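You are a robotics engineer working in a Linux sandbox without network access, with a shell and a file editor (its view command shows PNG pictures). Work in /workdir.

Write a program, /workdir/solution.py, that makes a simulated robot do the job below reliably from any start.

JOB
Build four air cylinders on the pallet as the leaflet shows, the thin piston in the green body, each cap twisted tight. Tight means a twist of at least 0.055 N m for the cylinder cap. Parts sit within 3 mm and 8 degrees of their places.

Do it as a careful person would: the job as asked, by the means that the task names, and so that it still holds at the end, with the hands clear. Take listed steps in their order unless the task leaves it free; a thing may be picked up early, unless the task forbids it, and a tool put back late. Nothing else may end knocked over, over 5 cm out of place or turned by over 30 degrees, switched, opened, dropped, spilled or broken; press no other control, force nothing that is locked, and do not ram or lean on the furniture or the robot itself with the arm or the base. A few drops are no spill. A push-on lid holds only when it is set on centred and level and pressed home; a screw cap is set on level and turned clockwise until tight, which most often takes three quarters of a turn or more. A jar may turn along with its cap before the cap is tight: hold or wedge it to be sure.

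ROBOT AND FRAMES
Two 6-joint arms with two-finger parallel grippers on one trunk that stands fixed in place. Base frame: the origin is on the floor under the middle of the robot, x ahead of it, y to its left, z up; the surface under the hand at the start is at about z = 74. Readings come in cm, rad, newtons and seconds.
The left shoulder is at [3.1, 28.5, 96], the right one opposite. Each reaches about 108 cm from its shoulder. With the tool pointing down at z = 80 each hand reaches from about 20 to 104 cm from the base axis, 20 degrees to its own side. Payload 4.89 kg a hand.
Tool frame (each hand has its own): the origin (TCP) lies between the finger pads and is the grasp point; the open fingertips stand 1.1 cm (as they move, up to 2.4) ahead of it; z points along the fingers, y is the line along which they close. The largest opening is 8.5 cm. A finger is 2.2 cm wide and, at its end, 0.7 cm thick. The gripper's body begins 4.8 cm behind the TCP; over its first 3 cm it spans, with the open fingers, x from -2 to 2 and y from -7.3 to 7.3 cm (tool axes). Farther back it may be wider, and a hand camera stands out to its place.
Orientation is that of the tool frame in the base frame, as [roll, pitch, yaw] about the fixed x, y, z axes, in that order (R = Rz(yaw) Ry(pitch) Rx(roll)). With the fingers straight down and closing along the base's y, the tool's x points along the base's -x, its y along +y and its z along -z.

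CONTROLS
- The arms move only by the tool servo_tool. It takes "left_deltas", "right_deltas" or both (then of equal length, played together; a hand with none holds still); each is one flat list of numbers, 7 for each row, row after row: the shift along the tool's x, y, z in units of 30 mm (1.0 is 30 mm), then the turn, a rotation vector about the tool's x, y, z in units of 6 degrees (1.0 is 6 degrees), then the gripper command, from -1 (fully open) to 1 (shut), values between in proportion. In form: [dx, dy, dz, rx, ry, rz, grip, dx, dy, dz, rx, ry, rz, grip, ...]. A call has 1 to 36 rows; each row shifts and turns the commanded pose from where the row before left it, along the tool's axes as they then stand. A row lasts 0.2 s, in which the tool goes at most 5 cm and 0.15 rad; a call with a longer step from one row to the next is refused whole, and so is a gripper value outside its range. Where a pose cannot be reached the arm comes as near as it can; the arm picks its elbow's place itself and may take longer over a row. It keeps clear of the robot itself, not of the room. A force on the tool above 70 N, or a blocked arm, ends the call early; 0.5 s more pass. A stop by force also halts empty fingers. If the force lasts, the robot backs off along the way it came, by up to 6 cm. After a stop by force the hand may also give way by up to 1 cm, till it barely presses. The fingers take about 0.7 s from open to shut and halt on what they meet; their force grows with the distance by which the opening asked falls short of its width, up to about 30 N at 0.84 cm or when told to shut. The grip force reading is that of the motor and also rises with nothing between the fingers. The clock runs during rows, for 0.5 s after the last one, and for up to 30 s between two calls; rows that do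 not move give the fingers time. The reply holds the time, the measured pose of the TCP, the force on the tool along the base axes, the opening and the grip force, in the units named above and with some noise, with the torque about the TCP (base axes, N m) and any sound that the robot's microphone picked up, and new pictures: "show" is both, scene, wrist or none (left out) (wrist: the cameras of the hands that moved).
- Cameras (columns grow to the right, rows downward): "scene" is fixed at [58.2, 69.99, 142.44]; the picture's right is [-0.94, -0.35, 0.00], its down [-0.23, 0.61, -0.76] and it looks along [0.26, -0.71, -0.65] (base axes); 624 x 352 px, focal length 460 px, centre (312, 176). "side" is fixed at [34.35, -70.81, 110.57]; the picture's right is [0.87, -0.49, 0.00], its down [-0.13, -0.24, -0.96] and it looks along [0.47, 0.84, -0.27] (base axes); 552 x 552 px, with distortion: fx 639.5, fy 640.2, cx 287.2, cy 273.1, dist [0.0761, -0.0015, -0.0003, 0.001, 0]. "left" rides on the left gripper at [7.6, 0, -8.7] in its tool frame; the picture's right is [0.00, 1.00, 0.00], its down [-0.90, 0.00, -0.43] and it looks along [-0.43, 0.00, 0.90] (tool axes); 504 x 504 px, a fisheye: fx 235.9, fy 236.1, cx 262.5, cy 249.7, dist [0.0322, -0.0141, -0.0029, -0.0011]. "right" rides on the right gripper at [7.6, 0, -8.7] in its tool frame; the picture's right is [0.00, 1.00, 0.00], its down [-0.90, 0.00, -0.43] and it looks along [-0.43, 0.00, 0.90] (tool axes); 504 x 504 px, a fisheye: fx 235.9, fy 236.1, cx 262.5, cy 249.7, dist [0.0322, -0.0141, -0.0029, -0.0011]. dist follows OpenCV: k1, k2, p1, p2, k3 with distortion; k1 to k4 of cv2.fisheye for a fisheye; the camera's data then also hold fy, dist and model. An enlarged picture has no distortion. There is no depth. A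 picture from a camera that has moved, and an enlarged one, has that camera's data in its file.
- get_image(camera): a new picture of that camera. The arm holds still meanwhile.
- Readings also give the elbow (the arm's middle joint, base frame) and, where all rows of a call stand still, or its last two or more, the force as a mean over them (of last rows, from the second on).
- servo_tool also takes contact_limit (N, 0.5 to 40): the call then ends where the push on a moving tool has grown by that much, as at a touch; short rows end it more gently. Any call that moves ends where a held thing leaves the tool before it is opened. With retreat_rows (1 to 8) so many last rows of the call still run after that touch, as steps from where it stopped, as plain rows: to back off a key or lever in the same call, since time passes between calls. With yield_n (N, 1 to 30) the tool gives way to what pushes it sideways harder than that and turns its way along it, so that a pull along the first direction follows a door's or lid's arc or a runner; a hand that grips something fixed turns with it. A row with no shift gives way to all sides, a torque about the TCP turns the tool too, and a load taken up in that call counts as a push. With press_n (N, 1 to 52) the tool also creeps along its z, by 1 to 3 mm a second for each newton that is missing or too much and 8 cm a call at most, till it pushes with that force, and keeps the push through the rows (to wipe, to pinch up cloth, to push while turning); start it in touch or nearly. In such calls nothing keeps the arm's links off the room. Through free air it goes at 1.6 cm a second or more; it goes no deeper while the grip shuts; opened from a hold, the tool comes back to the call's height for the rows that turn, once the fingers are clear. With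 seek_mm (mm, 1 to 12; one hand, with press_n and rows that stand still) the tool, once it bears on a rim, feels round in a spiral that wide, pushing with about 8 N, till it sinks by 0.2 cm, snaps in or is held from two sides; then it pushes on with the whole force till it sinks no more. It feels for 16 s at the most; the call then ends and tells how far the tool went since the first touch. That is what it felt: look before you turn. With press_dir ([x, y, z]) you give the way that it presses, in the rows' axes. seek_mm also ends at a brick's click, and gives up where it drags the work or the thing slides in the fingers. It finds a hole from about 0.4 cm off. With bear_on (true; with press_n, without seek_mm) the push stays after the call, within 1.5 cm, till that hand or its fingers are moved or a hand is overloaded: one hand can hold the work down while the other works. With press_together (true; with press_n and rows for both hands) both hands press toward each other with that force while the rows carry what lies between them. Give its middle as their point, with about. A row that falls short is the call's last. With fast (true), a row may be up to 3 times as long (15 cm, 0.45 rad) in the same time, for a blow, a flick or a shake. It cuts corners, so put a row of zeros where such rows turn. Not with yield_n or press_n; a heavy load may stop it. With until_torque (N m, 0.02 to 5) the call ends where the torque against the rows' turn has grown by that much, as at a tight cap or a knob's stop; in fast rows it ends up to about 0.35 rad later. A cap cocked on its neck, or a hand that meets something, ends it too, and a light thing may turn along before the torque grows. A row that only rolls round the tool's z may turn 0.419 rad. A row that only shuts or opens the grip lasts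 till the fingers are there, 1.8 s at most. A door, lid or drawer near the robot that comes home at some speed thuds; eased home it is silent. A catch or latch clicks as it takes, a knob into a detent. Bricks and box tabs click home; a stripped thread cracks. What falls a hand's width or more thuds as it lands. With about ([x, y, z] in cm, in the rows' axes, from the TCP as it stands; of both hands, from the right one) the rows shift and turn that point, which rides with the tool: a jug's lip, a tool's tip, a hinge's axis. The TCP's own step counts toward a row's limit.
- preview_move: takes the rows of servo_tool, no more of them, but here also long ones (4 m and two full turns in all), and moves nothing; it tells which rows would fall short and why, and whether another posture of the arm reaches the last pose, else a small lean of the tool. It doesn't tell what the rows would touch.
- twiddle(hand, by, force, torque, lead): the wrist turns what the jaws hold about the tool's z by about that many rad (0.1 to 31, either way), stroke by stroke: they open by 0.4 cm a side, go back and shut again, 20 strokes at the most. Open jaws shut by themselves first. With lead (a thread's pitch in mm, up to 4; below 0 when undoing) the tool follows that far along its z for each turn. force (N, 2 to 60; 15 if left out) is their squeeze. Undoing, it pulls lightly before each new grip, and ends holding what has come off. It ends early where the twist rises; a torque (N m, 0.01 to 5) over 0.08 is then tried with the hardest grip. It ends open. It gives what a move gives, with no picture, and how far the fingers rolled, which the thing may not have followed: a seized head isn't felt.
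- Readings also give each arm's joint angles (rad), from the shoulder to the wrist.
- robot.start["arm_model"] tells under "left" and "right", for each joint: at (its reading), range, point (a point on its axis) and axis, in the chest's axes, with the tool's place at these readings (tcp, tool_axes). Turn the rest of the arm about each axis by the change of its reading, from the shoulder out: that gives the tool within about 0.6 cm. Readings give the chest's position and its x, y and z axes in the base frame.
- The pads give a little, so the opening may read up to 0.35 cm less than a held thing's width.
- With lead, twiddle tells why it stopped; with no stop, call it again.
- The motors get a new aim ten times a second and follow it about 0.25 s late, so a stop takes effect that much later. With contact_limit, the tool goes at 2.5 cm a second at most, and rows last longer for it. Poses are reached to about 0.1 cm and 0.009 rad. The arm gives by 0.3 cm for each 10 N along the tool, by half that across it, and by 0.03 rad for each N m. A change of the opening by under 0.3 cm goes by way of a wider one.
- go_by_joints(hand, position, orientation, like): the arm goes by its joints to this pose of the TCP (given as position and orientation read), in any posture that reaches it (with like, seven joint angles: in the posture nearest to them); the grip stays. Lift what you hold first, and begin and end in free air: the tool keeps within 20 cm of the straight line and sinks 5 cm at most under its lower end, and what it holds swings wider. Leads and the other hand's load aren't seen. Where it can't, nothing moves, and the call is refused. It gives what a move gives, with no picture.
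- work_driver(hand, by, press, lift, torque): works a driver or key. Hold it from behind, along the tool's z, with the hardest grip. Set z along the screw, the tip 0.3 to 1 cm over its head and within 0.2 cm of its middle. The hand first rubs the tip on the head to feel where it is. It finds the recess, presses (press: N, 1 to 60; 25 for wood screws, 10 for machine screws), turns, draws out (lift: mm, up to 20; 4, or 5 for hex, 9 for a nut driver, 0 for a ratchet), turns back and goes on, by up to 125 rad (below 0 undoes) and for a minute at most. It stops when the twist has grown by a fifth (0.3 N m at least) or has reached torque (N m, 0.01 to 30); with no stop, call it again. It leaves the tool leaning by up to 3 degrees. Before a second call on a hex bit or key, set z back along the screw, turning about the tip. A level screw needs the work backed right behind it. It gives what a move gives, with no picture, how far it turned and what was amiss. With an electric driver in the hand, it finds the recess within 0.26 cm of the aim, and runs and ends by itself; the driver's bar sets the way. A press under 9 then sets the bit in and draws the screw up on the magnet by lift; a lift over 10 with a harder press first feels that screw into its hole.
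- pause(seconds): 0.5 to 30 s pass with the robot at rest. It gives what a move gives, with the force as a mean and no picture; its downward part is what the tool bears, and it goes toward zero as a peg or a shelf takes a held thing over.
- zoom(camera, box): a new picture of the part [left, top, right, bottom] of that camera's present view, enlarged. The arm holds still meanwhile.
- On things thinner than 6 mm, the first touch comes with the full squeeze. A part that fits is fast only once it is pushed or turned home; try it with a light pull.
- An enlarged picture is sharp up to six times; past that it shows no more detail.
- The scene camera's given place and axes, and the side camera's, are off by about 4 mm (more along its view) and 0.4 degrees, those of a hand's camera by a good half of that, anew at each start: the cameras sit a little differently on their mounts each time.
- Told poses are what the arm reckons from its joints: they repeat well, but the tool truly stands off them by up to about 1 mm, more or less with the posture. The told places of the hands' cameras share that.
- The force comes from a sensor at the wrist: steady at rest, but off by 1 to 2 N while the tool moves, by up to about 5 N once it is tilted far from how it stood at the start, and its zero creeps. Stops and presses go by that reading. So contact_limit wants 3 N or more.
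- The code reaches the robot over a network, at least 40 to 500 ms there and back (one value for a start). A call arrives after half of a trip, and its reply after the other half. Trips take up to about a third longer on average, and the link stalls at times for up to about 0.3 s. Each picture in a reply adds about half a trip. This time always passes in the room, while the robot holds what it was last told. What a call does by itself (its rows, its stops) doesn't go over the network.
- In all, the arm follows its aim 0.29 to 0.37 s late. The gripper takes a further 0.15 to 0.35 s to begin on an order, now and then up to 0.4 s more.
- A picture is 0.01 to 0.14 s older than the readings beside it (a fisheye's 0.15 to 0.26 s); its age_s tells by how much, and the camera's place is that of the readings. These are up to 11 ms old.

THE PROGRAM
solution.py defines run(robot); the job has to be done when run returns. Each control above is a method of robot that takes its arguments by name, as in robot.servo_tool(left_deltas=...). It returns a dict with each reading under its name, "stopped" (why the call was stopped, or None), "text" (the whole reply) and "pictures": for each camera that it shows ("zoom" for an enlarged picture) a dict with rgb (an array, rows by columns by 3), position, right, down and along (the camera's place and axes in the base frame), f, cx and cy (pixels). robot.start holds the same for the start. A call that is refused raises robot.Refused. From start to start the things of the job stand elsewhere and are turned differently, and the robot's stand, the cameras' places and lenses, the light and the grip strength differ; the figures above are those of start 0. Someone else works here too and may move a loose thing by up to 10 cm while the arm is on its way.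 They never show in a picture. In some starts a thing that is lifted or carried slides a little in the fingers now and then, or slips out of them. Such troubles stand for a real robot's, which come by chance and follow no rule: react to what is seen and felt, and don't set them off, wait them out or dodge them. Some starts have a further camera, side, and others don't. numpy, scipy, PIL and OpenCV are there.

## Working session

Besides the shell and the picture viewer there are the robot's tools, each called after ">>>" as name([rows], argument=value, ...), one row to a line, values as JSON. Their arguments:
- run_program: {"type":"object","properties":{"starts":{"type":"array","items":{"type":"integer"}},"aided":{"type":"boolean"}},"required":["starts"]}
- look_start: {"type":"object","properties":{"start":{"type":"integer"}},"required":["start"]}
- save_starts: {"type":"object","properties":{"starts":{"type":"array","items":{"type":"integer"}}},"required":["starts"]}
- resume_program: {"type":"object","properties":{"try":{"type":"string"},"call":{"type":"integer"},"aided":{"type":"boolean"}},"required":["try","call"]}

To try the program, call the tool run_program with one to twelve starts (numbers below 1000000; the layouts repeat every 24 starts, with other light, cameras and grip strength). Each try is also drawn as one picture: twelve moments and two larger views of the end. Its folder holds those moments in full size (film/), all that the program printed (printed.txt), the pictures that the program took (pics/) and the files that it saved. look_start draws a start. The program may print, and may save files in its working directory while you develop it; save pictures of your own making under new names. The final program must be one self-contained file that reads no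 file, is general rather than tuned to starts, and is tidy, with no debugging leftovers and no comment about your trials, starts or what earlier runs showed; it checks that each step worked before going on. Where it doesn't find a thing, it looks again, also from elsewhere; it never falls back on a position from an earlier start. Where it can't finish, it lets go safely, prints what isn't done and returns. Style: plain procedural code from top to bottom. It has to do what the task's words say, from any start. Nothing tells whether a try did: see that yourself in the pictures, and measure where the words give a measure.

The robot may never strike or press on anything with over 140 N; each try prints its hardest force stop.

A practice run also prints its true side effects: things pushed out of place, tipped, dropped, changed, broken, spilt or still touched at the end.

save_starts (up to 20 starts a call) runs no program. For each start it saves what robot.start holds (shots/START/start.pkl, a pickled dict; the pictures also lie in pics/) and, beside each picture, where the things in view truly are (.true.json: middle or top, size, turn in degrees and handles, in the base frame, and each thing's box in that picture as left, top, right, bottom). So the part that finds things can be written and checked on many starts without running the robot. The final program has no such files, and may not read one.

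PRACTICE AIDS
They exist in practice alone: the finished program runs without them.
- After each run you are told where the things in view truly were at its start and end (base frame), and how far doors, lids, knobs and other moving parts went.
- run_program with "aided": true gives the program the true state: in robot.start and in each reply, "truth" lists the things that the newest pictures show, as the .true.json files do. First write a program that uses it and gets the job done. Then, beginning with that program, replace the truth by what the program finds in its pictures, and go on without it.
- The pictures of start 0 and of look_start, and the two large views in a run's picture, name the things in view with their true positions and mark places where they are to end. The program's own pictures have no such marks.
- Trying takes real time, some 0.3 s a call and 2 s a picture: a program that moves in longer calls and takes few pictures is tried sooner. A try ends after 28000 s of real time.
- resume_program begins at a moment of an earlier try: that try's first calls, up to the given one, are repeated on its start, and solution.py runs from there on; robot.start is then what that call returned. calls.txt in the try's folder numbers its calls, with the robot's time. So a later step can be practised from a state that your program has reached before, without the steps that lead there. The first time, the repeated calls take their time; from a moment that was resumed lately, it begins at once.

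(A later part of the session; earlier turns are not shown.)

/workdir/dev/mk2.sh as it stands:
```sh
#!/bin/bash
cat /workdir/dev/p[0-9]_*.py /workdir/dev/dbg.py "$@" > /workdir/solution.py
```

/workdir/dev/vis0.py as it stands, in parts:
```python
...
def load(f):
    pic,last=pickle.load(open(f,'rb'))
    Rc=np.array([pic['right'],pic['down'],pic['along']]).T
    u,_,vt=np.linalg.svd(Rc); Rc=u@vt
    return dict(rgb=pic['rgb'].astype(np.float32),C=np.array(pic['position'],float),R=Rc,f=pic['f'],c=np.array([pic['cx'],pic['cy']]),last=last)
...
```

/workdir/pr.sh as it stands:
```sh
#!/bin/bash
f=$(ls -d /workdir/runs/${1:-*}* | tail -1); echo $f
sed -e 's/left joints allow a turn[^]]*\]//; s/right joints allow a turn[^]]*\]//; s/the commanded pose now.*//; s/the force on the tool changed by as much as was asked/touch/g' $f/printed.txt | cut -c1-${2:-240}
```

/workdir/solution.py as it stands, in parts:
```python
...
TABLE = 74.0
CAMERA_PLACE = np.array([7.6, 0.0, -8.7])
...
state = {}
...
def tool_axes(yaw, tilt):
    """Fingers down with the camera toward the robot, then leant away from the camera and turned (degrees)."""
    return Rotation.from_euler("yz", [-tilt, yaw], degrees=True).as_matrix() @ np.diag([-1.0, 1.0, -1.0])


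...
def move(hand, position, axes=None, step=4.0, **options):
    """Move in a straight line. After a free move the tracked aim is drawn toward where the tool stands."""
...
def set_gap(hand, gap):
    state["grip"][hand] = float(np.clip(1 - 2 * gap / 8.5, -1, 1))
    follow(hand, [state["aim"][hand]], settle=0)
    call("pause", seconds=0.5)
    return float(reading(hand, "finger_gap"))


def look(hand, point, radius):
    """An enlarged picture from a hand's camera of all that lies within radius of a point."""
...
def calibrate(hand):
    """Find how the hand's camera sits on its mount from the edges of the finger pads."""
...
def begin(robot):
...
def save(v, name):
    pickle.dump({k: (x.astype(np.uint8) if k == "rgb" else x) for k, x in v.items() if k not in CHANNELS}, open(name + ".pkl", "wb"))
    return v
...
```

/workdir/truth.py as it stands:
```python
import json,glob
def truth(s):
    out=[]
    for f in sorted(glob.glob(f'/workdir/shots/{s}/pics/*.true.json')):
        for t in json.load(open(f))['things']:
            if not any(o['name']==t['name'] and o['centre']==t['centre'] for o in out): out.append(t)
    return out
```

```bash
cd /workdir/dev; cat p3_motion.py p4_survey.py dbg.py x.py off.py
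```

```text
class Trouble(Exception):
    """A step did not go as it should."""


def call(control, **arguments):
    """Use a control that moves or waits, and keep its readings."""
    state["now"] = getattr(state["robot"], control)(**arguments)
    return state["now"]


def reading(hand, name):
    return np.array(state["now"][f"{hand}_{name}"], float)


def tool_pose(hand):
    return reading(hand, "position"), Rotation.from_euler("xyz", reading(hand, "orientation")).as_matrix()


def tool_axes(yaw, tilt):
    """Fingers down with the camera toward the robot, then leant away from the camera and turned (degrees)."""
    return Rotation.from_euler("yz", [-tilt, yaw], degrees=True).as_matrix() @ np.diag([-1.0, 1.0, -1.0])


def follow(hand, poses, settle=1, **options):
    """Send the tool through poses, one row each. Returns why it stopped early, or None."""
    rows = []
    position, axes = state["aim"][hand]
    for goal, goal_axes in poses + poses[-1:] * settle:
        turn = Rotation.from_matrix(axes.T @ goal_axes).as_rotvec(degrees=True)
        rows.append([*(axes.T @ (goal - position) / 3), *(turn / 6), state["grip"][hand]])
        position, axes = goal, goal_axes
    for first in range(0, len(rows), 36):
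        deltas = np.ravel(rows[first:first + 36]).tolist()
        reply = call("servo_tool", show="none", **{f"{hand}_deltas": deltas}, **options)
        if reply["stopped"]:
            state["aim"][hand] = tool_pose(hand)
            return reply["stopped"]
    state["aim"][hand] = tool_pose(hand) if "press_n" in options else (position, axes)
    return None


def line(start, goal, step=4.0, turn=0.13):
    """Poses along the straight way between two poses."""
    rotation = Rotation.from_matrix(start[1].T @ goal[1]).as_rotvec()
    count = int(np.ceil(max(1, np.linalg.norm(goal[0] - start[0]) / step, np.linalg.norm(rotation) / turn)))
    return [(start[0] + t * (goal[0] - start[0]), start[1] @ Rotation.from_rotvec(t * rotation).as_matrix())
            for t in np.arange(1, count + 1) / count]


def move(hand, position, axes=None, step=4.0, **options):
    """Move in a straight line. After a free move the tracked aim is drawn toward where the tool stands."""
    aim = state["aim"][hand]
    goal = (np.array(position, float), aim[1] if axes is None else axes)
    stopped = follow(hand, line(aim, goal, step), **options)
    if not stopped and not options:
        stands, stands_axes = tool_pose(hand)
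        off = Rotation.from_matrix(goal[1].T @ stands_axes).as_rotvec()
        state["aim"][hand] = (goal[0] + 0.4 * (stands - goal[0]), goal[1] @ Rotation.from_rotvec(0.4 * off).as_matrix())
    return stopped


def set_gap(hand, gap):
    state["grip"][hand] = float(np.clip(1 - 2 * gap / 8.5, -1, 1))
    follow(hand, [state["aim"][hand]], settle=0)
    call("pause", seconds=0.5)
    return float(reading(hand, "finger_gap"))


def look(hand, point, radius):
    """An enlarged picture from a hand's camera of all that lies within radius of a point."""
    position, axes = tool_pose(hand)
    place, mount = state["mount"][hand]
    eye, camera = position + axes @ place, axes @ mount
    lens = state["lens"][hand]
    q = (point - eye) @ camera
    angle = np.arctan2(np.hypot(q[0], q[1]), q[2])
    bent = angle * np.polyval([*lens["dist"][::-1], 1], angle ** 2)
    half = np.clip(lens["f"] * np.arcsin(min(0.9, radius / np.linalg.norm(q))), 32, 200)
    middle = np.clip(lens["f"] * bent * unit(q[:2]) + [lens["cx"], lens["cy"]], half, 503 - half)
    box = np.rint([*(middle - half), *(middle + half)]).astype(int).tolist()
    picture = state["robot"].zoom(camera=hand, box=box)["pictures"]["zoom"]
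    view = {"rgb": picture["rgb"].astype(np.float32), "eye": eye, "axes": camera, "f": picture["f"],
            "centre": np.array([picture["cx"], picture["cy"]]), "gap": float(reading(hand, "finger_gap"))}
    view["hidden"] = finger_mask(view, position, axes, view["gap"])
    return view


def calibrate(hand):
    """Find how the hand's camera sits on its mount from the edges of the finger pads."""
    views = []
    for gap, radius in ((5, 3.85), (2, 2.45)):
        set_gap(hand, gap)
        position, axes = tool_pose(hand)
        view = look(hand, position, radius)
        del view["hidden"]
        views.append({**view, "eye": axes.T @ (view["eye"] - position), "axes": axes.T @ view["axes"]})
    place, mount, found = mount_from_fingers(views)
    if found > 0.6:
        state["mount"][hand] = (place, mount)
    return found > 0.6


def begin(robot):
    state.update(robot=robot, now=robot.start, aim={}, grip={}, mount={}, lens={})
    for hand in ("left", "right"):
        state["aim"][hand] = tool_pose(hand)
        state["grip"][hand] = -1.0
        state["mount"][hand] = (CAMERA_PLACE, CAMERA_AXES)
        state["lens"][hand] = robot.get_image(camera=hand)["pictures"][hand]


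def top_view(view, height):
    """A picture redrawn on a level plane, on the grid MAP_X by MAP_Y, and where it is valid."""
    points = np.dstack(np.broadcast_arrays(MAP_X[:, None], MAP_Y[None, :], height))
    pixels = project(view, points).astype(np.float32)
    rgb = cv2.remap(view["rgb"], pixels, None, cv2.INTER_LINEAR, borderMode=cv2.BORDER_REPLICATE)
    hidden = cv2.remap(view["hidden"], pixels, None, cv2.INTER_NEAREST, borderValue=255)
    return rgb, hidden == 0


def disc(outer, inner=-1.0):
    """A kernel that takes the mean over a disc or a ring."""
    r = np.hypot(*np.meshgrid(*[np.arange(-int(outer / CELL), int(outer / CELL) + 1) * CELL] * 2))
    kernel = ((r <= outer) & (r > inner)).astype(np.float32)
    return kernel / kernel.sum()


def spots(view, kind):
    """Places on the table where something of a part's colour and size stands out: (contrast, foot)."""
    height, radius, colour = PARTS[kind]
    rgb, valid = top_view(view, TABLE + (0.4 if "piston" in kind else 0.8 * height))
    brightness = np.maximum(cv2.blur(rgb.mean(axis=2), (40, 40) if colour == "pale" else (1, 1)), 25)
    coloured = np.clip((CHANNELS[colour](*cv2.split(rgb)) / brightness - LEAST_TINT[colour]) / 0.25, 0, 1)
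    inside = cv2.filter2D(coloured, -1, disc(radius, 0.9 if "body" in kind else -1))
    contrast = inside - 1.5 * cv2.filter2D(coloured, -1, disc(radius + 1.3, radius + 0.4))
    valid = ndimage.minimum_filter(valid, int(2 * radius / CELL) + 3)
    peaks = valid & (contrast == ndimage.maximum_filter(contrast, int(3 / CELL))) & (contrast > 0.15)
    return [(contrast[i, j], np.array([MAP_X[i], MAP_Y[j], TABLE])) for i, j in np.argwhere(peaks)]


def plan_view(views, height):
    """All pictures merged on a level plane, as a view from far above."""
    total, weight = 0.0, 1e-6
    for view in views:
        rgb, valid = top_view(view, height)
        share = np.minimum(ndimage.distance_transform_edt(valid), 40)[..., None] * view["f"] ** 2
        total, weight = total + rgb * share, weight + share
    return {"rgb": (total / weight).astype(np.float32), "eye": np.array([MAP_X[0], MAP_Y[0], height + 1000]),
            "axes": np.array([[0, 1, 0], [1, 0, 0], [0, 0, -1.0]]), "f": 1000 / CELL, "centre": np.zeros(2)}


def find_pallet(views):
    """The middle of the pallet's plate and its axes (but for half a turn), and the share of its edges found."""
    plan = plan_view(views, PALLET_TOP)
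    middle, shifts = np.array([84, 6, PALLET_TOP]), grid(0.6, 22, 28, 0)
    tries = [(*best_shift(plan, pallet_model, middle, turned(a), shifts, 0.6), a) for a in np.radians(np.arange(-90, 90, 6))]
    print(sorted([round(t[1],2) for t in tries])[::-1][:6])
    position, _, angle = max(tries, key=lambda t: t[1])
    return fit_model([plan], pallet_model, position, turned(angle), [1, 1, 1e-4, 1e-5, 1e-5, 0.1], (6, 4, 2.5, 2))


def label_contrast(view, position, axes):
    """How much the brightness varies where the label would be on a pallet so turned."""
    points = np.array([4.6, 0.25, 0]) + grid(0.1, 0.5, 2.3, 0)
    grey = sample(channel(view, "grey"), project(view, position + points @ axes.T))
    return grey.std() / grey.mean()


def table_edge(views, beyond):
    """The y of the table's left edge, which is the first long line along x to the left of beyond."""
    for view in views:
        rgb, valid = top_view(view, TABLE)
        slope = ndimage.gaussian_filter(np.log(rgb + 10), (2, 1.5, 0), order=(0, 1, 0))
        rows = (MAP_X > 66) & (MAP_X < 82)
        line_strength = np.linalg.norm(np.median(slope[rows], axis=0), axis=1)
        lines = (line_strength > 0.01) & valid[rows].all(axis=0) & (MAP_Y > beyond) & (MAP_Y < beyond + 30)
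        if lines.any():
            return MAP_Y[np.argmax(lines)]
    return beyond + 2


def find_obstacles(views, parts, pallet):
    """Leaflets, the cabinet beside the table and other people's things, as posts: x, y, radius, top."""
    x, y = np.meshgrid(MAP_X, MAP_Y, indexing="ij")
    position, axes = pallet
    local = (np.dstack([x, y]) - position[:2]) @ axes[:2, :2]
    known = np.all(np.abs(local) < [8.5, 11.5], axis=2)
    for part in parts:
        known |= np.hypot(x - part["foot"][0], y - part["foot"][1]) < PARTS[part["kind"]][1] + 1.6
    seen, paper, thing = np.zeros(x.shape, bool), np.ones(x.shape, bool), np.ones(x.shape, bool)
    for view in views:
        rgb, valid = top_view(view, TABLE)
        brightness = rgb.mean(axis=2) + 1
        pale = CHANNELS["pale"](*cv2.split(rgb)) / brightness > 0.62
        tape = ndimage.maximum_filter(CHANNELS["yellow"](*cv2.split(rgb)) / brightness > 0.3, 5)
        smooth = ndimage.median_filter(brightness[::8, ::8], 11).repeat(8, axis=0).repeat(8, axis=1)
        odd = (np.abs(np.log(brightness / smooth)) > 0.2) & ~tape | pale & ~tape
        paper &= pale | ~valid
        thing &= ndimage.grey_closing(odd, 9) | ~valid
        seen |= valid
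    edge = table_edge(views, max([position[1] + 12] + [p["foot"][1] + 2.5 for p in parts]))
    on_table = seen & (y < edge - 0.5) & (x > 62)
    paper = ndimage.grey_opening(paper & on_table & (x > position[0] + 6.5) & ~(known & (np.abs(local[..., 1]) > 11.4)), (4, 12))
    starts = np.where(paper.any(axis=0), MAP_X[np.argmax(paper, axis=0)], np.inf)
    front = ndimage.minimum_filter(starts, int(10 / CELL))
    leaflet = (x >= starts) & (x < front + 17) & (front < position[0] + 18)
    top = np.where(ndimage.grey_opening(thing & on_table & ~known & (x < front.min() + 14), 4), TABLE + 8.3, 0)
    top = np.where(leaflet, np.minimum(TABLE + 1.96 * (x - front) + 0.3, 100.6), top)
    top = np.where((y > edge + 3.5) & (y < edge + 22), 90.7, top)
    top = ndimage.maximum_filter(top, 4)[2::8, 2::8]
    posts = np.column_stack([x[2::8, 2::8].ravel(), y[2::8, 2::8].ravel(), np.full(top.size, 0.55), top.ravel()])
    print('edge',edge,'front',front.min())
    return posts[posts[:, 3] > 0]


import pickle
np.set_printoptions(precision=3, suppress=True, linewidth=200)
def extra(r):
    return " | ".join(l for l in r["text"].split("\n") if not l.startswith(("time", "left_", "right_", "chest")))[:420]
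def st(h, tag=""):
    r = state["now"]; p, R = tool_pose(h)
    print(tag, "t=%.1f" % r["time"], "p", p, "aim-p", (state["aim"][h][0] - p).round(2), "rpy", np.degrees(r[h + "_orientation"]).round(1), "F", r[h + "_ft_force"], "T", r[h + "_ft_torque"], "gap", r[h + "_finger_gap"], "gf", r[h + "_gripper_force"], extra(r))
def save(v, name):
    pickle.dump({k: (x.astype(np.uint8) if k == "rgb" else x) for k, x in v.items() if k not in CHANNELS}, open(name + ".pkl", "wb"))
    return v
def truths():
    out = []
    for c in ("scene", "left", "right"):
        for t in state["robot"].get_image(camera=c).get("truth", []):
            if not any(o["name"] == t["name"] and o["centre"] == t["centre"] for o in out): out.append(t)
    return out
def tfind(name, P, cam="left"):
    T = state["robot"].get_image(camera=cam)["truth"]
    t = min([t for t in T if name in t["name"]], key=lambda t: np.linalg.norm(np.array(t["centre"][:2]) - P[:2]))
    return t
I3=np.eye(3)
GRIP={"body":1.4,"piston":.6,"spring":.5,"cap":.35}
def seefit(h,kind,foot,reach,tag,spread=(1,1,.02,1e-4,1e-4),axes=I3):
    H,r,_=PARTS[kind]
    v=save(look(h,foot+axes[:,2]*H*.7,max(r,1)+reach+.7),tag)
    p,R,q=fit_part([v],kind,foot,axes,reach,spread)
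    print(' fit',tag,p,'tilt',np.degrees(R[:2,2]).round(1),'q %.2f'%q)
    return p,R,q
def tcp_for(tip,R,gap): return tip-R[:,2]*tip_depth(gap)
def xpick(h,kind,name,P,R,tag,squeeze=1.0,depth=None):
    H,r,_=PARTS[kind]; w=2*(ROD if 'piston' in kind else r); P=np.array(P,float)
    set_gap(h,2*r+1.2)
    for k in range(4):
        move(h,[P[0],P[1],83],R)
        c=np.array(tfind(name,P,h)["centre"][:2])
        if np.linalg.norm(c-P)<.5: break
        P=c; print('moved',c)
    foot,_,q=seefit(h,kind,np.r_[P,74],.4,tag+'_pre')
    g=tcp_for(foot+UP*(H-(depth or GRIP[kind.split()[-1]])),R,w)
    move(h,g+UP*2.5); move(h,g,step=1); st(h,'at grasp'); print('  err',tool_pose(h)[0]-g)
    p0,R0=tool_pose(h)
    set_gap(h,w-squeeze); st(h,'closed')
    move(h,g+UP*3,step=1.5); move(h,[g[0],g[1],87])
    p1,R1=tool_pose(h); exp=p1+R1@R0.T@(foot-p0)
    f,A,q=seefit(h,kind,exp,.2,tag+'_held',(.1,.1,.1,.03,.03)); print('  held - expected',f-exp); st(h,'lifted')
    return R1.T@(f-p1),R1.T@A
def xlook_pocket(h,P,R,tag):
    move(h,P+UP*11-R[:,0]*-0+[-5,0,0],R)
    v=save(look(h,P,3.2),tag)
    p,sc=best_shift(v,pocket_model,P,I3,grid(.04,.7,.7,0),.04); p,_,q=fit_model([v],pocket_model,p,I3,[1,1,.01,1e-5,1e-5,1e-5]); print(' pocket',p,q)
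    return p
def side(h,P,tag):
    p,R=state['aim'][h]
    move(h,P+[-4,0,6],tool_axes(0,35)); save(look(h,P,3.2),tag); move(h,P+[0,0,8],R)
def cover(view,kind,foot,axes):
    H,r,_=PARTS[kind]
    pts=np.vstack([ring('',r+.06,z,count=24)[1] for z in (-.03,(.45 if 'piston' in kind else H))])
    m=view['hidden'].copy(); cv2.fillConvexPoly(m,cv2.convexHull(np.rint(project(view,foot+pts@axes.T)).astype(np.int32)),255)
    return {**view,'hidden':m}
def fit_target(v,tk,P,reach,sz=.02):
    if tk=='pocket':
        p,sc=best_shift(v,pocket_model,P,I3,grid(.04,reach,reach,0),.04); p,_,q=fit_model([v],pocket_model,p,I3,[1,1,sz,1e-5,1e-5,1e-5])
    else: p,_,q=fit_part([v],tk,P,I3,reach,(1,1,sz,1e-4,1e-4))
    return p,q
def xalign(h,kind,off,R,tk,P,tag,low=.8):
    top=0 if tk=='pocket' else PARTS[tk][0]
    move(h,P+UP*(top+9.5)-R@off,R)
    p1,R1=tool_pose(h); v=cover(save(look(h,P+UP*top,3.0),tag+'_high'),kind,p1+R1@off,I3)
    P,q=fit_target(v,tk,P,.8); print(' high',P,'%.2f'%q,'free z',fit_target(v,tk,P,.1,1))
    move(h,P+UP*(top+low+1.5)-R@off); move(h,P+UP*(top+low)-R@off,step=.8)
    p1,R1=tool_pose(h); exp=p1+R1@off; v=save(look(h,P+UP*(top+low),3.2),tag+'_low')
    f,A,q=fit_part([v],kind,exp,I3,.2,(.1,.1,.05,.03,.03)); print(' held-exp',f-exp,np.degrees(A[:2,2]),'%.2f'%q)
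    v=cover(v,kind,f,A); P2,q=fit_target(v,tk,P,.2); print(' low',P2,'%.2f'%q,'low-high',P2-P,'foot-target',f-P2)
    return P2,state['aim'][h][0]+(P2+UP*top-f),R1.T@(f-p1)
def down(h,g,off,by,lim=3):
    print(move(h,g-UP*by,step=.15,contact_limit=lim)); st(h,'contact'); p,R=tool_pose(h); print('  foot',p+R@off)
def rel(h,B):
    T=state['robot'].get_image(camera=h)['truth']; T=[t for t in T if np.linalg.norm(np.array(t['centre'][:2])-B[:2])<1]
    b=[t for t in T if 'body' in t['name']][0]; c=[t for t in T if 'cap' in t['name']]
    return 'body %s %.0f cap %s %.0f tilt %s rel %.0f'%(b['centre'],b['yaw'],c[0]['centre'],c[0]['yaw'],c[0]['tilt'],(c[0]['yaw']-b['yaw'])%120) if c else 'body %s %.0f'%(b['centre'],b['yaw'])
def brief(h,tag,B):
    r=state['now']; print(tag,'z %.2f'%r[h+'_position'][2],'yaw %.0f'%np.degrees(r[h+'_orientation'][2]),'F',r[h+'_ft_force'],'Tz',r[h+'_ft_torque'][2],'gap',r[h+'_finger_gap'],rel(h,B),extra(r).split("]")[-1][:130])
def spin(h,a,n,turn=.04,**k):
    if n: k['press_n']=n
    return follow(h,line(state['aim'][h],(state['aim'][h][0],turned(a)@state['aim'][h][1]),turn=turn),settle=0,**k)
def tz(h,s=1.0):
    call('pause',seconds=s); return reading(h,'ft_torque')[2]
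def gauge(h,B,top,seq):
    "lift by the cap, hold the body with the other hand, measure twist"
    o='right'
    g=tool_pose(h)[0]+UP*1.5
    while move(h,g,step=.5): print('again')
    R=tool_axes(0,0); move(h,[B[0],B[1],top+4.5],R); set_gap(h,5.2)
    T=[t for t in state['robot'].get_image(camera=h)['truth'] if 'cap' in t['name'] and t['centre'][2]>77][0]; c=np.array(T['centre'])
    move(h,[c[0],c[1],top-.3+tip_depth(4)],step=.8); set_gap(h,3); move(h,[c[0],c[1],90],step=1); move(h,[72,0,97]); move(h,[72,0,97],tool_axes(-90,0)); brief(h,'carried',np.array([72,0]))
    foot=tool_pose(h)[0]-UP*(tip_depth(4)-.3+2.93)
    Ro=tool_axes(35,80); d=Ro[:,2]; set_gap(o,7)
    print(move(o,[52,-20,100])); print(move(o,foot+[0,0,.5]-12*d,Ro)); print(move(o,foot+[0,0,.5]-1.4*d,step=1)); set_gap(o,3); st(o,'holder'); st(h,'left')
    print('zero',[tz(h) for i in range(3)])
    for a,n in seq:
        out=[]
        for i in range(n):
            spin(h,np.radians(a),0); ex=extra(state['now']).split(']')[-1]; t=tz(h); out.append('%.1f:%.2f/%.2f%s'%(np.degrees(reading(h,'orientation')[2])%360-180,t,reading(o,'ft_torque')[2],ex+extra(state['now']).split(']')[-1]))
        print(a,' '.join(out)); print('   ',rel(h,np.array([72,0])))
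import pickle,sys,os,glob
_d=os.path.dirname(os.path.abspath(__file__))
for _f in sorted(glob.glob(_d+'/p[0-9]_*.py')): exec(compile(open(_f).read(),_f,'exec'))
np.set_printoptions(precision=3, suppress=True, linewidth=200)
from PIL import Image
sys.path.insert(0,_d+'/..')
from mont import mont
def lv(f,h,mount=None,toolframe=False):
    pic,last=pickle.load(open(f,'rb')); mp,ma=mount or (CAMERA_PLACE,CAMERA_AXES)
    p,R=np.array(last[h+'_position']),Rotation.from_euler('xyz',last[h+'_orientation']).as_matrix()
    if toolframe: p,R=np.zeros(3),np.eye(3)
    return dict(rgb=pic['rgb'].astype(np.float32),eye=p+R@mp,axes=R@ma,f=pic['f'],centre=np.array([pic['cx'],pic['cy']]),gap=last[h+'_finger_gap'],last=last,p=p,R=R)
def mountof(D,h,gs=(5,2)):
    r=mount_from_fingers([lv(f'{D}/fing_{h}_{g}.pkl',h,toolframe=True) for g in gs]); return r[:2],r[2]
def draw(v,model,p,R,scale=1):
    im=cv2.resize(v['rgb'].astype(np.uint8),None,fx=scale,fy=scale)
    for name,pts,U,N in placed(v,model,p,R):
        if not len(U): continue
        o,s=find_edges(channel(v,name),U,N,2)
        for u,a,b in zip(U,o,s): cv2.circle(im,tuple(int(round(c)) for c in (u+.5)*scale-.5),1,(0,255,0) if abs(a)<1.3 and b>.9 else (255,0,255),-1)
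    return Image.fromarray(im)
def ld(f):
    v=pickle.load(open(f,'rb')); v['rgb']=v['rgb'].astype(np.float32); return v
def pil(v): return Image.fromarray(v['rgb'].astype(np.uint8))
from truth import truth
def oldtiles(s):
    D=f'/workdir/runs/008_start{s}'; M={h:mountof(D,h)[0] for h in ('left','right')}; V=[]
    for f in sorted(glob.glob(D+'/tile*.pkl')):
        h='right' if '_-19' in f else 'left'; v=lv(f,h,M[h]); v['hidden']=finger_mask(v,v['p'],v['R'],v['gap']); V.append(v)
    return V
```

```bash
cd /workdir; cat dev/t7.py dev/t8.py truth.py mont.py; ls shots/0 shots/0/pics runs/008_start2; python3 mont.py /tmp/m.png 3 1 shots/{0,2,4,6,10,11}/pics/*scene.png
```

```text
from off import *
import time
for s in (2,6,10,11):
    V=oldtiles(s); T=truth(s)
    pal=[t for t in T if 'pallet' in t['name']][0]['centre']
    print('start',s)
    for kind in PARTS:
        t0=time.time(); S=sorted([(*x,v) for v in V for x in spots(v,kind)],key=lambda x:-x[0]); out=[]; seen=[]
        for c,p,v in S:
            if any(np.linalg.norm(p-q)<1.5 for q in seen): continue
            seen.append(p)
            t=min(T,key=lambda t:np.linalg.norm(p[:2]-t['centre'][:2])); d=np.linalg.norm(p[:2]-t['centre'][:2])
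            if d>1.2 and p[0]>pal[0]+8: continue
            q=fit_part([v],kind,p,np.eye(3),.6,(1,1,.01,1e-4,1e-4))[2]
            out.append('%.2f/%.2f:'%(c,q)+(t['name'].split()[-1][:4]+'%.1f'%d if d<1.2 else '(%.0f,%.0f)'%tuple(p[:2])))
        print(' ',kind,'%.1fs'%(time.time()-t0),len(out),' '.join(out[:9]))
from off import *
import time
def showposts(V,posts,parts,pal):
    im=plan_view(V,TABLE)['rgb'].astype(np.uint8).copy(); px=lambda p:(int((p[1]-MAP_Y[0])/CELL),int((p[0]-MAP_X[0])/CELL))
    for p in posts: cv2.circle(im,px(p),2,(255,int(255*(p[3]-74)/27),0),-1)
    for p in parts: cv2.circle(im,px(p['foot']),int(PARTS[p['kind']][1]/CELL)+3,(255,0,255),1)
    for x,y,_ in POCKETS: cv2.circle(im,px(pal[0]+pal[1]@[x,y,0]),3,(0,255,0),-1)
    cv2.line(im,px(pal[0]),px(pal[0]+pal[1][:,0]*4),(0,255,0),2)
    return Image.fromarray(im[::-1,::-1])
if __name__=='__main__':
  ims=[]
  for s in (2,6,10,11):
    V=oldtiles(s); T=truth(s); t0=time.time()
    p,R,q=find_pallet(V); print(s,p,np.degrees(np.arctan2(R[1,0],R[0,0])),q,[(t['centre'],t['yaw']) for t in T if 'pallet' in t['name']],time.time()-t0)
    pv=plan_view(V,PALLET_TOP); print(label_contrast(pv,p,R),label_contrast(pv,p,R@turned(np.pi)))
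    parts=[dict(kind='cap' if t['size'][0]>3 else 'wide piston',foot=np.r_[t['centre'][:2],74]) for t in T if 'pallet' not in t['name']]
    t0=time.time(); posts=find_obstacles(V,parts,(p,R)); print(len(posts),time.time()-t0)
    ims.append(showposts(V,posts,parts,(p,R)))
  mont(ims,'../m.png',2,.85)
import json,glob
def truth(s):
    out=[]
    for f in sorted(glob.glob(f'/workdir/shots/{s}/pics/*.true.json')):
        for t in json.load(open(f))['things']:
            if not any(o['name']==t['name'] and o['centre']==t['centre'] for o in out): out.append(t)
    return out
import sys
from PIL import Image, ImageDraw
def mont(files,out,cols=3,scale=1.0,label=True):
    ims=[Image.open(f).convert('RGB') if isinstance(f,str) else f for f in files]
    w=max(i.size[0] for i in ims); h=max(i.size[1] for i in ims)
    w=int(w*scale);h=int(h*scale)
    rows=(len(ims)+cols-1)//cols
    W=Image.new('RGB',(w*cols,h*rows))
    for k,m in enumerate(ims):
        m=m.resize((int(m.size[0]*scale),int(m.size[1]*scale)),Image.LANCZOS)
        if label and isinstance(files[k],str):
            ImageDraw.Draw(m).text((2,2),files[k].split('/')[-1],fill=(255,255,0))
        W.paste(m,((k%cols)*w,(k//cols)*h))
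    W.save(out)
if __name__=='__main__':
    mont(sys.argv[4:],sys.argv[1],int(sys.argv[2]),float(sys.argv[3]))
runs/008_start2:
calls.txt
film
film.png
fing_left_2.pkl
fing_left_5.pkl
fing_left_8.pkl
fing_right_2.pkl
fing_right_5.pkl
fing_right_8.pkl
pics
printed.txt
roll_left_0.pkl
roll_left_1.pkl
roll_left_2.pkl
roll_left_3.pkl
roll_left_4.pkl
roll_left_5.pkl
roll_left_6.pkl
roll_left_7.pkl
roll_left_8.pkl
roll_left_9.pkl
roll_right_0.pkl
roll_right_1.pkl
roll_right_2.pkl
roll_right_3.pkl
roll_right_4.pkl
roll_right_5.pkl
roll_right_6.pkl
roll_right_7.pkl
roll_right_8.pkl
roll_right_9.pkl
solution.py
tile_70_-19.pkl
tile_70_35.pkl
tile_70_8.pkl
tile_94_-19.pkl
tile_94_35.pkl
tile_94_8.pkl
wide_-19.pkl
wide_35.pkl
wide_8.pkl

shots/0:
pics
start.pkl

shots/0/pics:
000_left.json
000_left.png
000_left.true.json
000_right.json
000_right.png
000_right.true.json
000_scene.json
000_scene.png
000_scene.true.json
000_side.json
000_side.png
000_side.true.json
```

View /tmp/m.png

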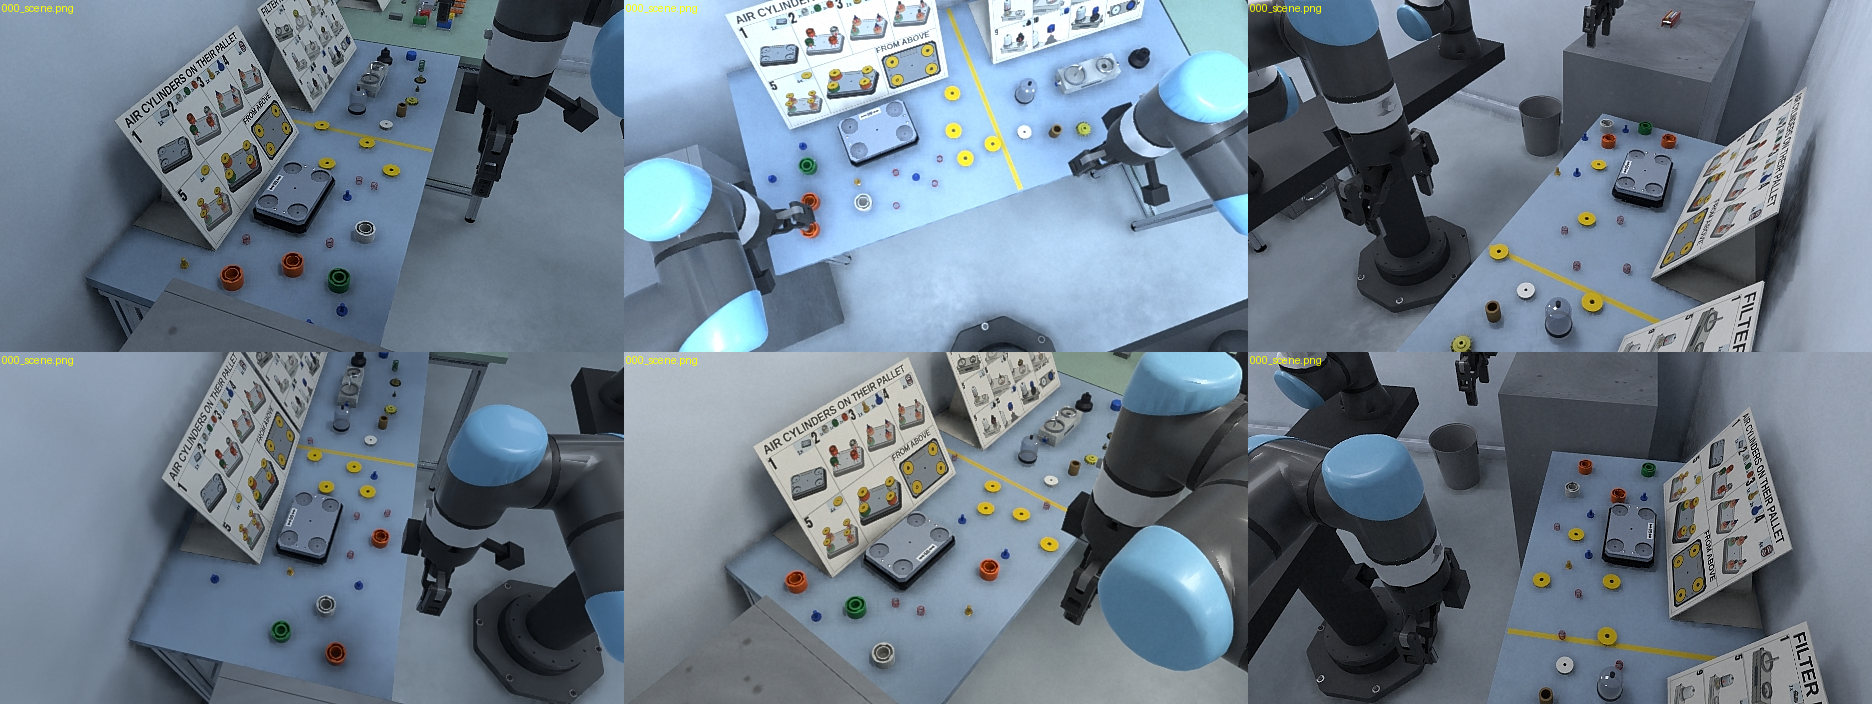

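```bash
cd /workdir; grep -h -o "the commanded pose now.*" runs/*/printed.txt | cut -c1-260 | sort | uniq -c | sort -rn | head -5; grep -h -o "left joints allow.*" runs/*/printed.txt | cut -c1-300 | head -2; cat dev/e5.py dev/e6.py | cut -c1-260; ./pr.sh 011 200 | head -70
```

```text
     17 the commanded pose now lies on the row's line, as far along as the tool got
      5 the commanded pose now lies on the row's l
      2 the commanded pose now lies on the row's 
      1 the commanded pose now lies on the row's line, as far along as the tool got right joints allow a turn about the tool's z of: [2.793, -3.142] | stopped in row 8 (right hand): the force on the tool changed by as much as was asked; the commanded pose now lies on 
      1 the commanded pose now lies on the row's line, as far along as the tool got left joints allow a turn about the tool's z of: [3.142, -2.793] | stopped in row 8 (left hand): the force on the tool changed by as much as was asked; the commanded pose now lies on th
left joints allow a turn about the tool's z of: [3.142, -2.793]
left joints allow a turn about the tool's z of: [3.142, -2.793]
def run(robot):
    begin(robot); h="left"
    S["cam"][h]=robot.start["pictures"][h]
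    move(h,[58,25,104],ori())
    for g in (8.5,5,2):
        grip(h,g); note(robot.pause(seconds=0.5)); p,R=pose(h)
        snap(h,p+R@[0,0,0],{8.5:115,5:80,2:50}[g],"fing_%s_%d"%(h,g))
    grip(h,8.5)
    def find(name,P):
        T=robot.get_image(camera=h)["truth"]
        return min([np.array(t["centre"]) for t in T if name in t["name"]],key=lambda c:np.linalg.norm(c[:2]-P))
    def views(P,tag,half):
        for i,(d,tilt) in enumerate([((0,0,6),0),((7.6,0,5),0),((-2,0,5),50)]):
            R=ori(0,tilt); move(h,P+d,R); note(robot.pause(seconds=0.5)); snap(h,P,half,"%s_%d"%(tag,i))
        move(h,P+[0,0,10],ori())
    for name,P,tag,half in (("wide piston",(67.4,8.3),"wp",30),("thin piston",(71,22.1),"tp",30),("spring",(64.4,4.6),"sp",30),("narrow",(78.3,32.1),"green",40),("wide-bore",(65.3,22),"silver",40),("wide-bore",(69.5,33.7),"orange",40)):
        move(h,[P[0],P[1],84],ori()); note(robot.pause(seconds=3))
        views(find(name,np.array(P)),tag,half)
    move(h,[75,13.6,90],ori())
    for i,(p,t) in enumerate((([84,13.6,90],0),([80,13.6,88],0),([76,13.6,88],15))):
        move(h,p,ori(0,t)); note(robot.pause(seconds=0.5)); snap(h,[80.6,13.6,78.1],105,"pal_%d"%i)
        snap(h,[77,19.4,78.1],35,"pock_%d"%i)
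    move(h,[82,19.4,84],ori(0,0)); note(robot.pause(seconds=0.5)); snap(h,[77,19.4,78.1],40,"pock_3")
def run(robot):
    begin(robot); h='left'; R=tool_axes(0,0)
    move(h,[60,25,100],R); print(calibrate(h),state['mount'][h])
    off,A=xpick(h,'silver body','wide-bore',(65.3,22),R,'silver')
    P=xlook_pocket(h,np.array([84.2,8.0,PALLET_TOP]),R,'pocket')
    g=P-R@off
    move(h,g+UP*2); move(h,g+UP*.3,step=.6); st(h,'above'); print('  err',tool_pose(h)[0]-g)
    print(move(h,g-UP*1.5,step=.15,contact_limit=4)); st(h,'contact'); print('  foot',tool_pose(h)[0]+R@off)
    call('pause',seconds=.5); st(h,'rest')
    print(follow(h,[state['aim'][h]]*8,press_n=20)); st(h,'pressed'); print('  foot',tool_pose(h)[0]+R@off)
    for k in range(2):
        print(follow(h,line(state['aim'][h],(state['aim'][h][0],turned(-.2)@state['aim'][h][1]),turn=.05),press_n=[20,5][k])); st(h,'turned')
    set_gap(h,5.2); st(h,'open'); move(h,g+UP*6,R,step=1.5)
    B,_,_=seefit(h,'silver body',P-UP*.5,.5,'seated',(1,1,1,1e-4,1e-4))
    print(tfind('wide-bore',P))
    side(h,P+UP,'seated_side')
    off,A=xpick(h,'wide piston','wide piston',(67.4,8.3),R,'wp')
    move(h,B+[-4,0,11]); B,_,_=seefit(h,'silver body',B,.3,'seated2',(1,1,.05,1e-4,1e-4))
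    g=B+UP*2.5-R@off
    move(h,g+UP*2); move(h,g+UP*.3,step=.6); st(h,'above'); print('  err',tool_pose(h)[0]-g)
    print(move(h,g-UP*2,step=.15,contact_limit=3)); st(h,'contact'); print('  foot',tool_pose(h)[0]+R@off)
    move(h,tool_pose(h)[0]+UP*.1); set_gap(h,1.8); move(h,g+UP*3,step=1.5)
    save(look(h,B+UP*2.5,2.8),'wp_in'); print(tfind('wide piston',P)); side(h,P+UP*2,'wp_side')
    off,A=xpick(h,'spring','spring',(64.4,4.6),R,'sp',squeeze=.4)
    g=B+UP*2.5-R@off
    move(h,g+UP*4); move(h,g+UP*.6,step=.6); st(h,'above'); print('  err',tool_pose(h)[0]-g)
    print(move(h,g-UP*1.5,step=.15,contact_limit=3)); st(h,'contact'); print('  foot',tool_pose(h)[0]+R@off)
    move(h,tool_pose(h)[0]+UP*.1); set_gap(h,2.4); move(h,g+UP*3,step=1.5)
    save(look(h,B+UP*2.5,2.8),'sp_in'); print(tfind('spring',P)); side(h,P+UP*2,'sp_side')
    off,A=xpick(h,'cap','cap',(67.9,-4.4),R,'cap')
    g=B+UP*2.5-R@off
    move(h,g+UP*4); move(h,g+UP*.6,step=.6); st(h,'above'); print('  err',tool_pose(h)[0]-g, 'g',g,'off',off,'B',B)
/workdir/runs/011_start2
True (array([ 7.642, -0.145, -8.588]), array([[ 0.001, -0.903, -0.429],
       [ 1.   ,  0.001,  0.001],
       [-0.001, -0.429,  0.903]]))
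 fit silver_pre [65.267 21.978 73.995] tilt [ 0. -0.] q 0.83
at grasp t=14.8 p [65.3  21.97 77.39] aim-p [-0.02  0.   -0.03] rpy [180.   0. 180.] F [0.2, -0.1, -0.4] T [0.01, 0.04, 0.01] gap 5.23 gf 0.1 
  err [ 0.033 -0.008  0.045]
closed t=17.1 p [65.31 21.97 77.39] aim-p [-0.03  0.   -0.03] rpy [180.   0. 180.] F [0.4, -0.4, -0.2] T [0.06, 0.07, 0.01] gap 4.02 gf 29.1 
 fit silver_held [65.225 21.967 83.536] tilt [ 0.2 -0. ] q 0.63
  held - expected [ 0.018 -0.011 -0.019]
lifted t=19.8 p [65.24 21.97 86.95] aim-p [0.02 0.   0.03] rpy [180.   0. 180.] F [0.1, -0.4, -0.2] T [0.06, 0.02, 0.0] gap 4.02 gf 29.1 
 high [84.311  8.039 77.997] 1.00 free z (array([84.324,  8.039, 77.961]), 1.0)
 held-exp [ 0.012  0.005 -0.001] [-0.009 -0.025] 0.63
 low [84.264  8.064 77.998] 1.00 low-high [-0.047  0.025  0.001] foot-target [ 0.043 -0.022  0.837]
stopped in row 4 (left hand): touch; 
contact t=27.7 p [84.32  8.04 81.47] aim-p [0. 0. 0.] rpy [180.   0. 180.] F [0.2, -0.3, 0.5] T [0.06, 0.04, 0.02] gap 4.02 gf 29.2  | stopped in row 4 (left hand): touch; 
  foot [84.317  8.042 78.055]
None
turned t=29.6 p [84.32  8.06 81.29] aim-p [0. 0. 0.] rpy [-180.     0.4  168.9] F [-2.7, 0.4, 8.8] T [0.11, -0.01, 0.02] gap 4.02 gf 28.4 
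None
turned t=31.5 p [84.28  8.06 81.31] aim-p [0. 0. 0.] rpy [-179.9   -0.1  157.2] F [-1.0, -0.3, 2.1] T [0.09, 0.05, 0.02] gap 4.02 gf 28.6 
open t=33.9 p [84.28  8.03 81.22] aim-p [0.   0.03 0.09] rpy [-179.9   -0.1  157.2] F [-0.1, -0.3, 0.1] T [0.05, -0.02, 0.01] gap 5.19 gf 0.1 
 fit seated [84.216  8.04  77.406] tilt [0. 0.] q 0.77
{'name': 'wide-bore cylinder body', 'centre': [84.2, 8.0, 78.7], 'size': [4.0, 4.0, 2.5], 'yaw': -60.0, 'tilt': 0, 'foot_top_z': [77.4, 79.9]}
 fit wp_pre [67.482  8.351 74.   ] tilt [-0. -0.] q 0.98
at grasp t=43.3 p [67.51  8.38 77.88] aim-p [-0.02 -0.02  0.03] rpy [-179.9    0.   179.9] F [0.0, -0.4, -0.2] T [0.08, 0.0, 0.0] gap 3.2 gf 0.0 
  err [ 0.028  0.029 -0.046]
closed t=46.0 p [67.52  8.38 77.89] aim-p [-0.03 -0.02  0.02] rpy [-179.9    0.   179.9] F [-0.3, -0.3, 0.0] T [0.07, -0.04, 0.01] gap 0.7 gf 34.0 
 fit wp_held [67.409  8.278 83.1  ] tilt [-0.3  0.1] q 1.00
  held - expected [-0.043  0.027 -0.009]
lifted t=48.7 p [67.48  8.28 86.99] aim-p [0.   0.04 0.01] rpy [-179.9    0.   179.9] F [0.1, -0.1, -0.7] T [0.02, 0.02, -0.01] gap 0.7 gf 33.8 
 high [84.214  8.032 77.409] 0.73 free z (array([84.198,  8.031, 77.455]), 0.8506944444444444)
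 held-exp [-0.003 -0.002  0.001] [-0.248 -0.039] 0.90
 low [84.186  8.027 77.409] 0.77 low-high [-0.027 -0.005  0.001] foot-target [ 0.02  -0.041  3.372]
stopped in row 15 (left hand): touch; 
contact t=58.6 p [84.26  8.09 82.33] aim-p [0. 0. 0.] rpy [-179.9    0.   179.9] F [0.0, -0.1, 0.6] T [0.02, -0.01, 0.01] gap 0.7 gf 33.3  | stopped in row 15 (left hand): touch; 
  foot [84.186  8.086 78.442]
{'name': 'wide piston', 'centre': [84.2, 8.1, 78.8], 'size': [2.0, 2.0, 2.1], 'yaw': 108.0, 'tilt': 0, 'foot_top_z': [77.7, 79.8]}
 fit sp_pre [69.81   1.481 74.   ] tilt [0. 0.] q 0.75
at grasp t=71.3 p [69.82  1.49 77.39] aim-p [-0.01 -0.01 -0.01] rpy [-179.9    0.2  179.9] F [0.1, -0.2, 0.4] T [0.02, 0.01, 0.0] gap 2.65 gf 0.1 
  err [0.01  0.009 0.012]
closed t=73.9 p [69.82  1.49 77.39] aim-p [-0.01 -0.01 -0.01] rpy [-179.9    0.2  179.9] F [0.0, -0.4, 0.1] T [0.05, 0.01, 0.0] gap 1.48 gf 13.2 
 fit sp_held [69.769  1.507 83.633] tilt [ 0.4 -0. ] q 0.86
  held - expected [-0.041  0.006  0.013]
lifted t=76.5 p [69.82  1.51 87.01] aim-p [-0.01 -0.02 -0.01] rpy [-179.9    0.2  179.9] F [0.1, -0.4, -0.7] T [0.06, 0.0, 0.0] gap 1.48 gf 13.1 
 high [84.209  8.052 77.41 ] 0.84 free z (array([84.205,  8.052, 77.422]), 0.8472222222222222)
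 held-exp [-0.004 -0.006  0.003] [ 0.593 -0.191] 0.79
 low [84.173  8.021 77.41 ] 0.83 low-high [-0.036 -0.031 -0.   ] foot-target [0.059 0.047 3.276]
stopped in row 12 (left hand): touch; 
contact t=86.0 p [84.16  7.99 82.37] aim-p [0. 0. 0.] rpy [ 179.8    0.  -179.7] F [0.1, 0.1, 1.2] T [0.0, 0.02, 0.0] gap 1.48 gf 13.1  | stopped in row 12 (left hand): touch; 
  foot [84.092  7.998 78.996]
{'name': 'coil spring', 'centre': [84.1, 8.0, 78.9], 'size': [1.5, 1.5, 1.4], 'yaw': -124.0, 'tilt': 0, 'foot_top_z': [78.2, 79.6]}
 fit cap_pre [67.901 -4.455 73.999] tilt [0. 0.] q 0.75
at grasp t=98.9 p [67.89 -4.44 76.74] aim-p [ 0.01 -0.01 -0.02] rpy [-179.8    0.   179.8] F [0.1, -0.4, -0.1] T [0.07, 0.03, 0.0] gap 5.19 gf 0.0 
  err [-0.011  0.015  0.041]
closed t=101.5 p [67.89 -4.44 76.75] aim-p [ 0.01 -0.01 -0.03] rpy [-179.8    0.   179.8] F [-0.2, 0.0, -0.1] T [0.01, -0.02, 0.0] gap 4.02 gf 29.2 
 fit cap_held [67.917 -4.449 84.243] tilt [-0.2  0.2] q 0.74
  held - expected [0.025 0.006 0.014]
lifted t=104.1 p [67.88 -4.44 86.97] aim-p [ 0.01 -0.01  0.02] rpy [-179.8    0.   179.8] F [-0.5, -0.7, -0.2] T [0.1, -0.06, 0.0] gap 4.02 gf 29.3 
 high [84.18   8.    77.411] 0.80 free z (array([84.172,  8.   , 77.434]), 0.8229166666666666)
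 held-exp [-0.001 -0.006  0.003] [-0.258 -0.021] 0.73
 low [84.202  8.039 77.411] 0.84 low-high [0.021 0.039 0.   ] foot-target [-0.06  -0.044  3.845]
above t=110.7 p [84.25  8.04 82.89] aim-p [-0.04 -0.    0.01] rpy [179.8   0.1 179.8] F [-0.1, -0.4, 0.8] T [0.06, -0.01, 0.0] gap 4.02 gf 29.3 
B [84.202  8.039 77.411] g [84.187  8.039 82.61 ] off [-0.036 -0.004  2.724]
stopped in row 5 (left hand): touch; 
contact t=112.2 p [84.25  8.05 82.63] aim-p [0. 0. 0.] rpy [179.8   0.  179.8] F [-0.2, -0.1, 0.9] T [0.01, -0.03, 0.0] gap 4.02 gf 29.2  | stopped in row 5 (left hand): touch; 
  foot [84.286  8.055 79.906]
None
turned t=113.9 p [84.25  7.99 82.37] aim-p [0. 0. 0.] rpy [179.8   0.1 170.4] F [-0.2, -0.4, 1.7] T [0.11, -0.04, 0.01] gap 4.02 gf 28.9 
[('wide-bor', [84.2, 8.0, 78.8], -60.0), ('coil spr', [84.3, 7.9, 79.0], -124.0), ('wide pis', [84.3, 8.0, 78.9], 107.0), ('cylinder', [84.2, 8.0, 80.1], -12.0)]
```

```bash
cd /workdir; python3 - <<'E'
import pickle,numpy as np
for s in range(12):
    d=pickle.load(open(f'shots/{s}/start.pkl','rb'))
    am=d['arm_model']['left']; 
    print(s,d['left_position'],d['right_position'],np.round(d['left_orientation'],2),d['chest position'] if 'chest position' in d else [k for k in d if 'chest' in k], (am['joints'][0] if 'joints' in am else list(am.keys())) if s<2 else '')
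E
cat > dev/e13.py <<'E'
def run(robot):
    begin(robot)
    for h,s in (('left',1),('right',-1)):
        move(h,[60,20*s,102],tool_axes(0,0)); print(h,calibrate(h),state['mount'][h][0]); set_gap(h,8.5)
        move(h,[50,38*s,106])
    R=tool_axes(0,5)
    for h,y in (('left',35),('left',8),('right',-19)):
        if h=='right': move('left',[50,38,106],tool_axes(0,0))
        print(move(h,np.array([76,y,114])-R@CAMERA_PLACE,R),end=' ')
        for x in (70,94): save(look(h,np.array([x,y,TABLE]),15),'tile_%d_%d'%(x,y))
E
cd dev; ./mk2.sh e13.py; python3 -c "import ast;ast.parse(open('/workdir/solution.py').read())"
```

```text
0 [52.99, 18.34, 104.5] [64.55, -23.69, 108.98] [ 3.14  0.   -3.14] [-0.0, -0.0, 96.0] ['at', 'range', 'point', 'axis', 'slides', 'tcp', 'tool_axes']
1 [51.59, 21.74, 107.73] [58.34, -27.84, 103.39] [3.14 0.   3.14] [0.01, 0.0, 96.0] ['at', 'range', 'point', 'axis', 'slides', 'tcp', 'tool_axes']
2 [57.81, 33.21, 107.18] [51.95, -21.18, 105.2] [3.14 0.   3.14] [0.0, 0.01, 96.0] 
3 [62.22, 39.05, 108.13] [56.95, -18.16, 106.55] [ 3.14  0.   -3.14] [-0.0, -0.01, 95.99] 
4 [66.39, 28.55, 100.98] [67.72, -41.5, 101.2] [-3.14  0.   -3.14] [0.0, -0.01, 96.01] 
5 [59.6, 26.72, 101.54] [70.02, -24.07, 99.73] [-3.14  0.    3.14] [-0.01, -0.01, 96.0] 
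6 [61.43, 38.67, 100.39] [61.15, -17.4, 108.86] [ 3.14  0.   -3.14] [-0.01, 0.01, 96.01] 
7 [65.87, 33.88, 99.8] [62.06, -23.56, 104.15] [ 3.14  0.   -3.14] [0.01, -0.01, 95.99] 
8 [54.58, 12.74, 102.77] [62.02, -38.26, 109.06] [-3.14  0.   -3.14] [-0.0, -0.0, 95.99] 
9 [51.07, 23.03, 109.77] [52.85, -18.74, 106.42] [3.14 0.   3.14] [-0.02, 0.02, 95.99] 
10 [52.67, 19.15, 106.81] [50.17, -25.06, 106.19] [3.14 0.   3.14] [-0.01, 0.0, 96.0] 
11 [54.4, 13.68, 106.97] [63.33, -39.38, 102.55] [ 3.14  0.   -3.14] [-0.01, -0.01, 96.01] 
```

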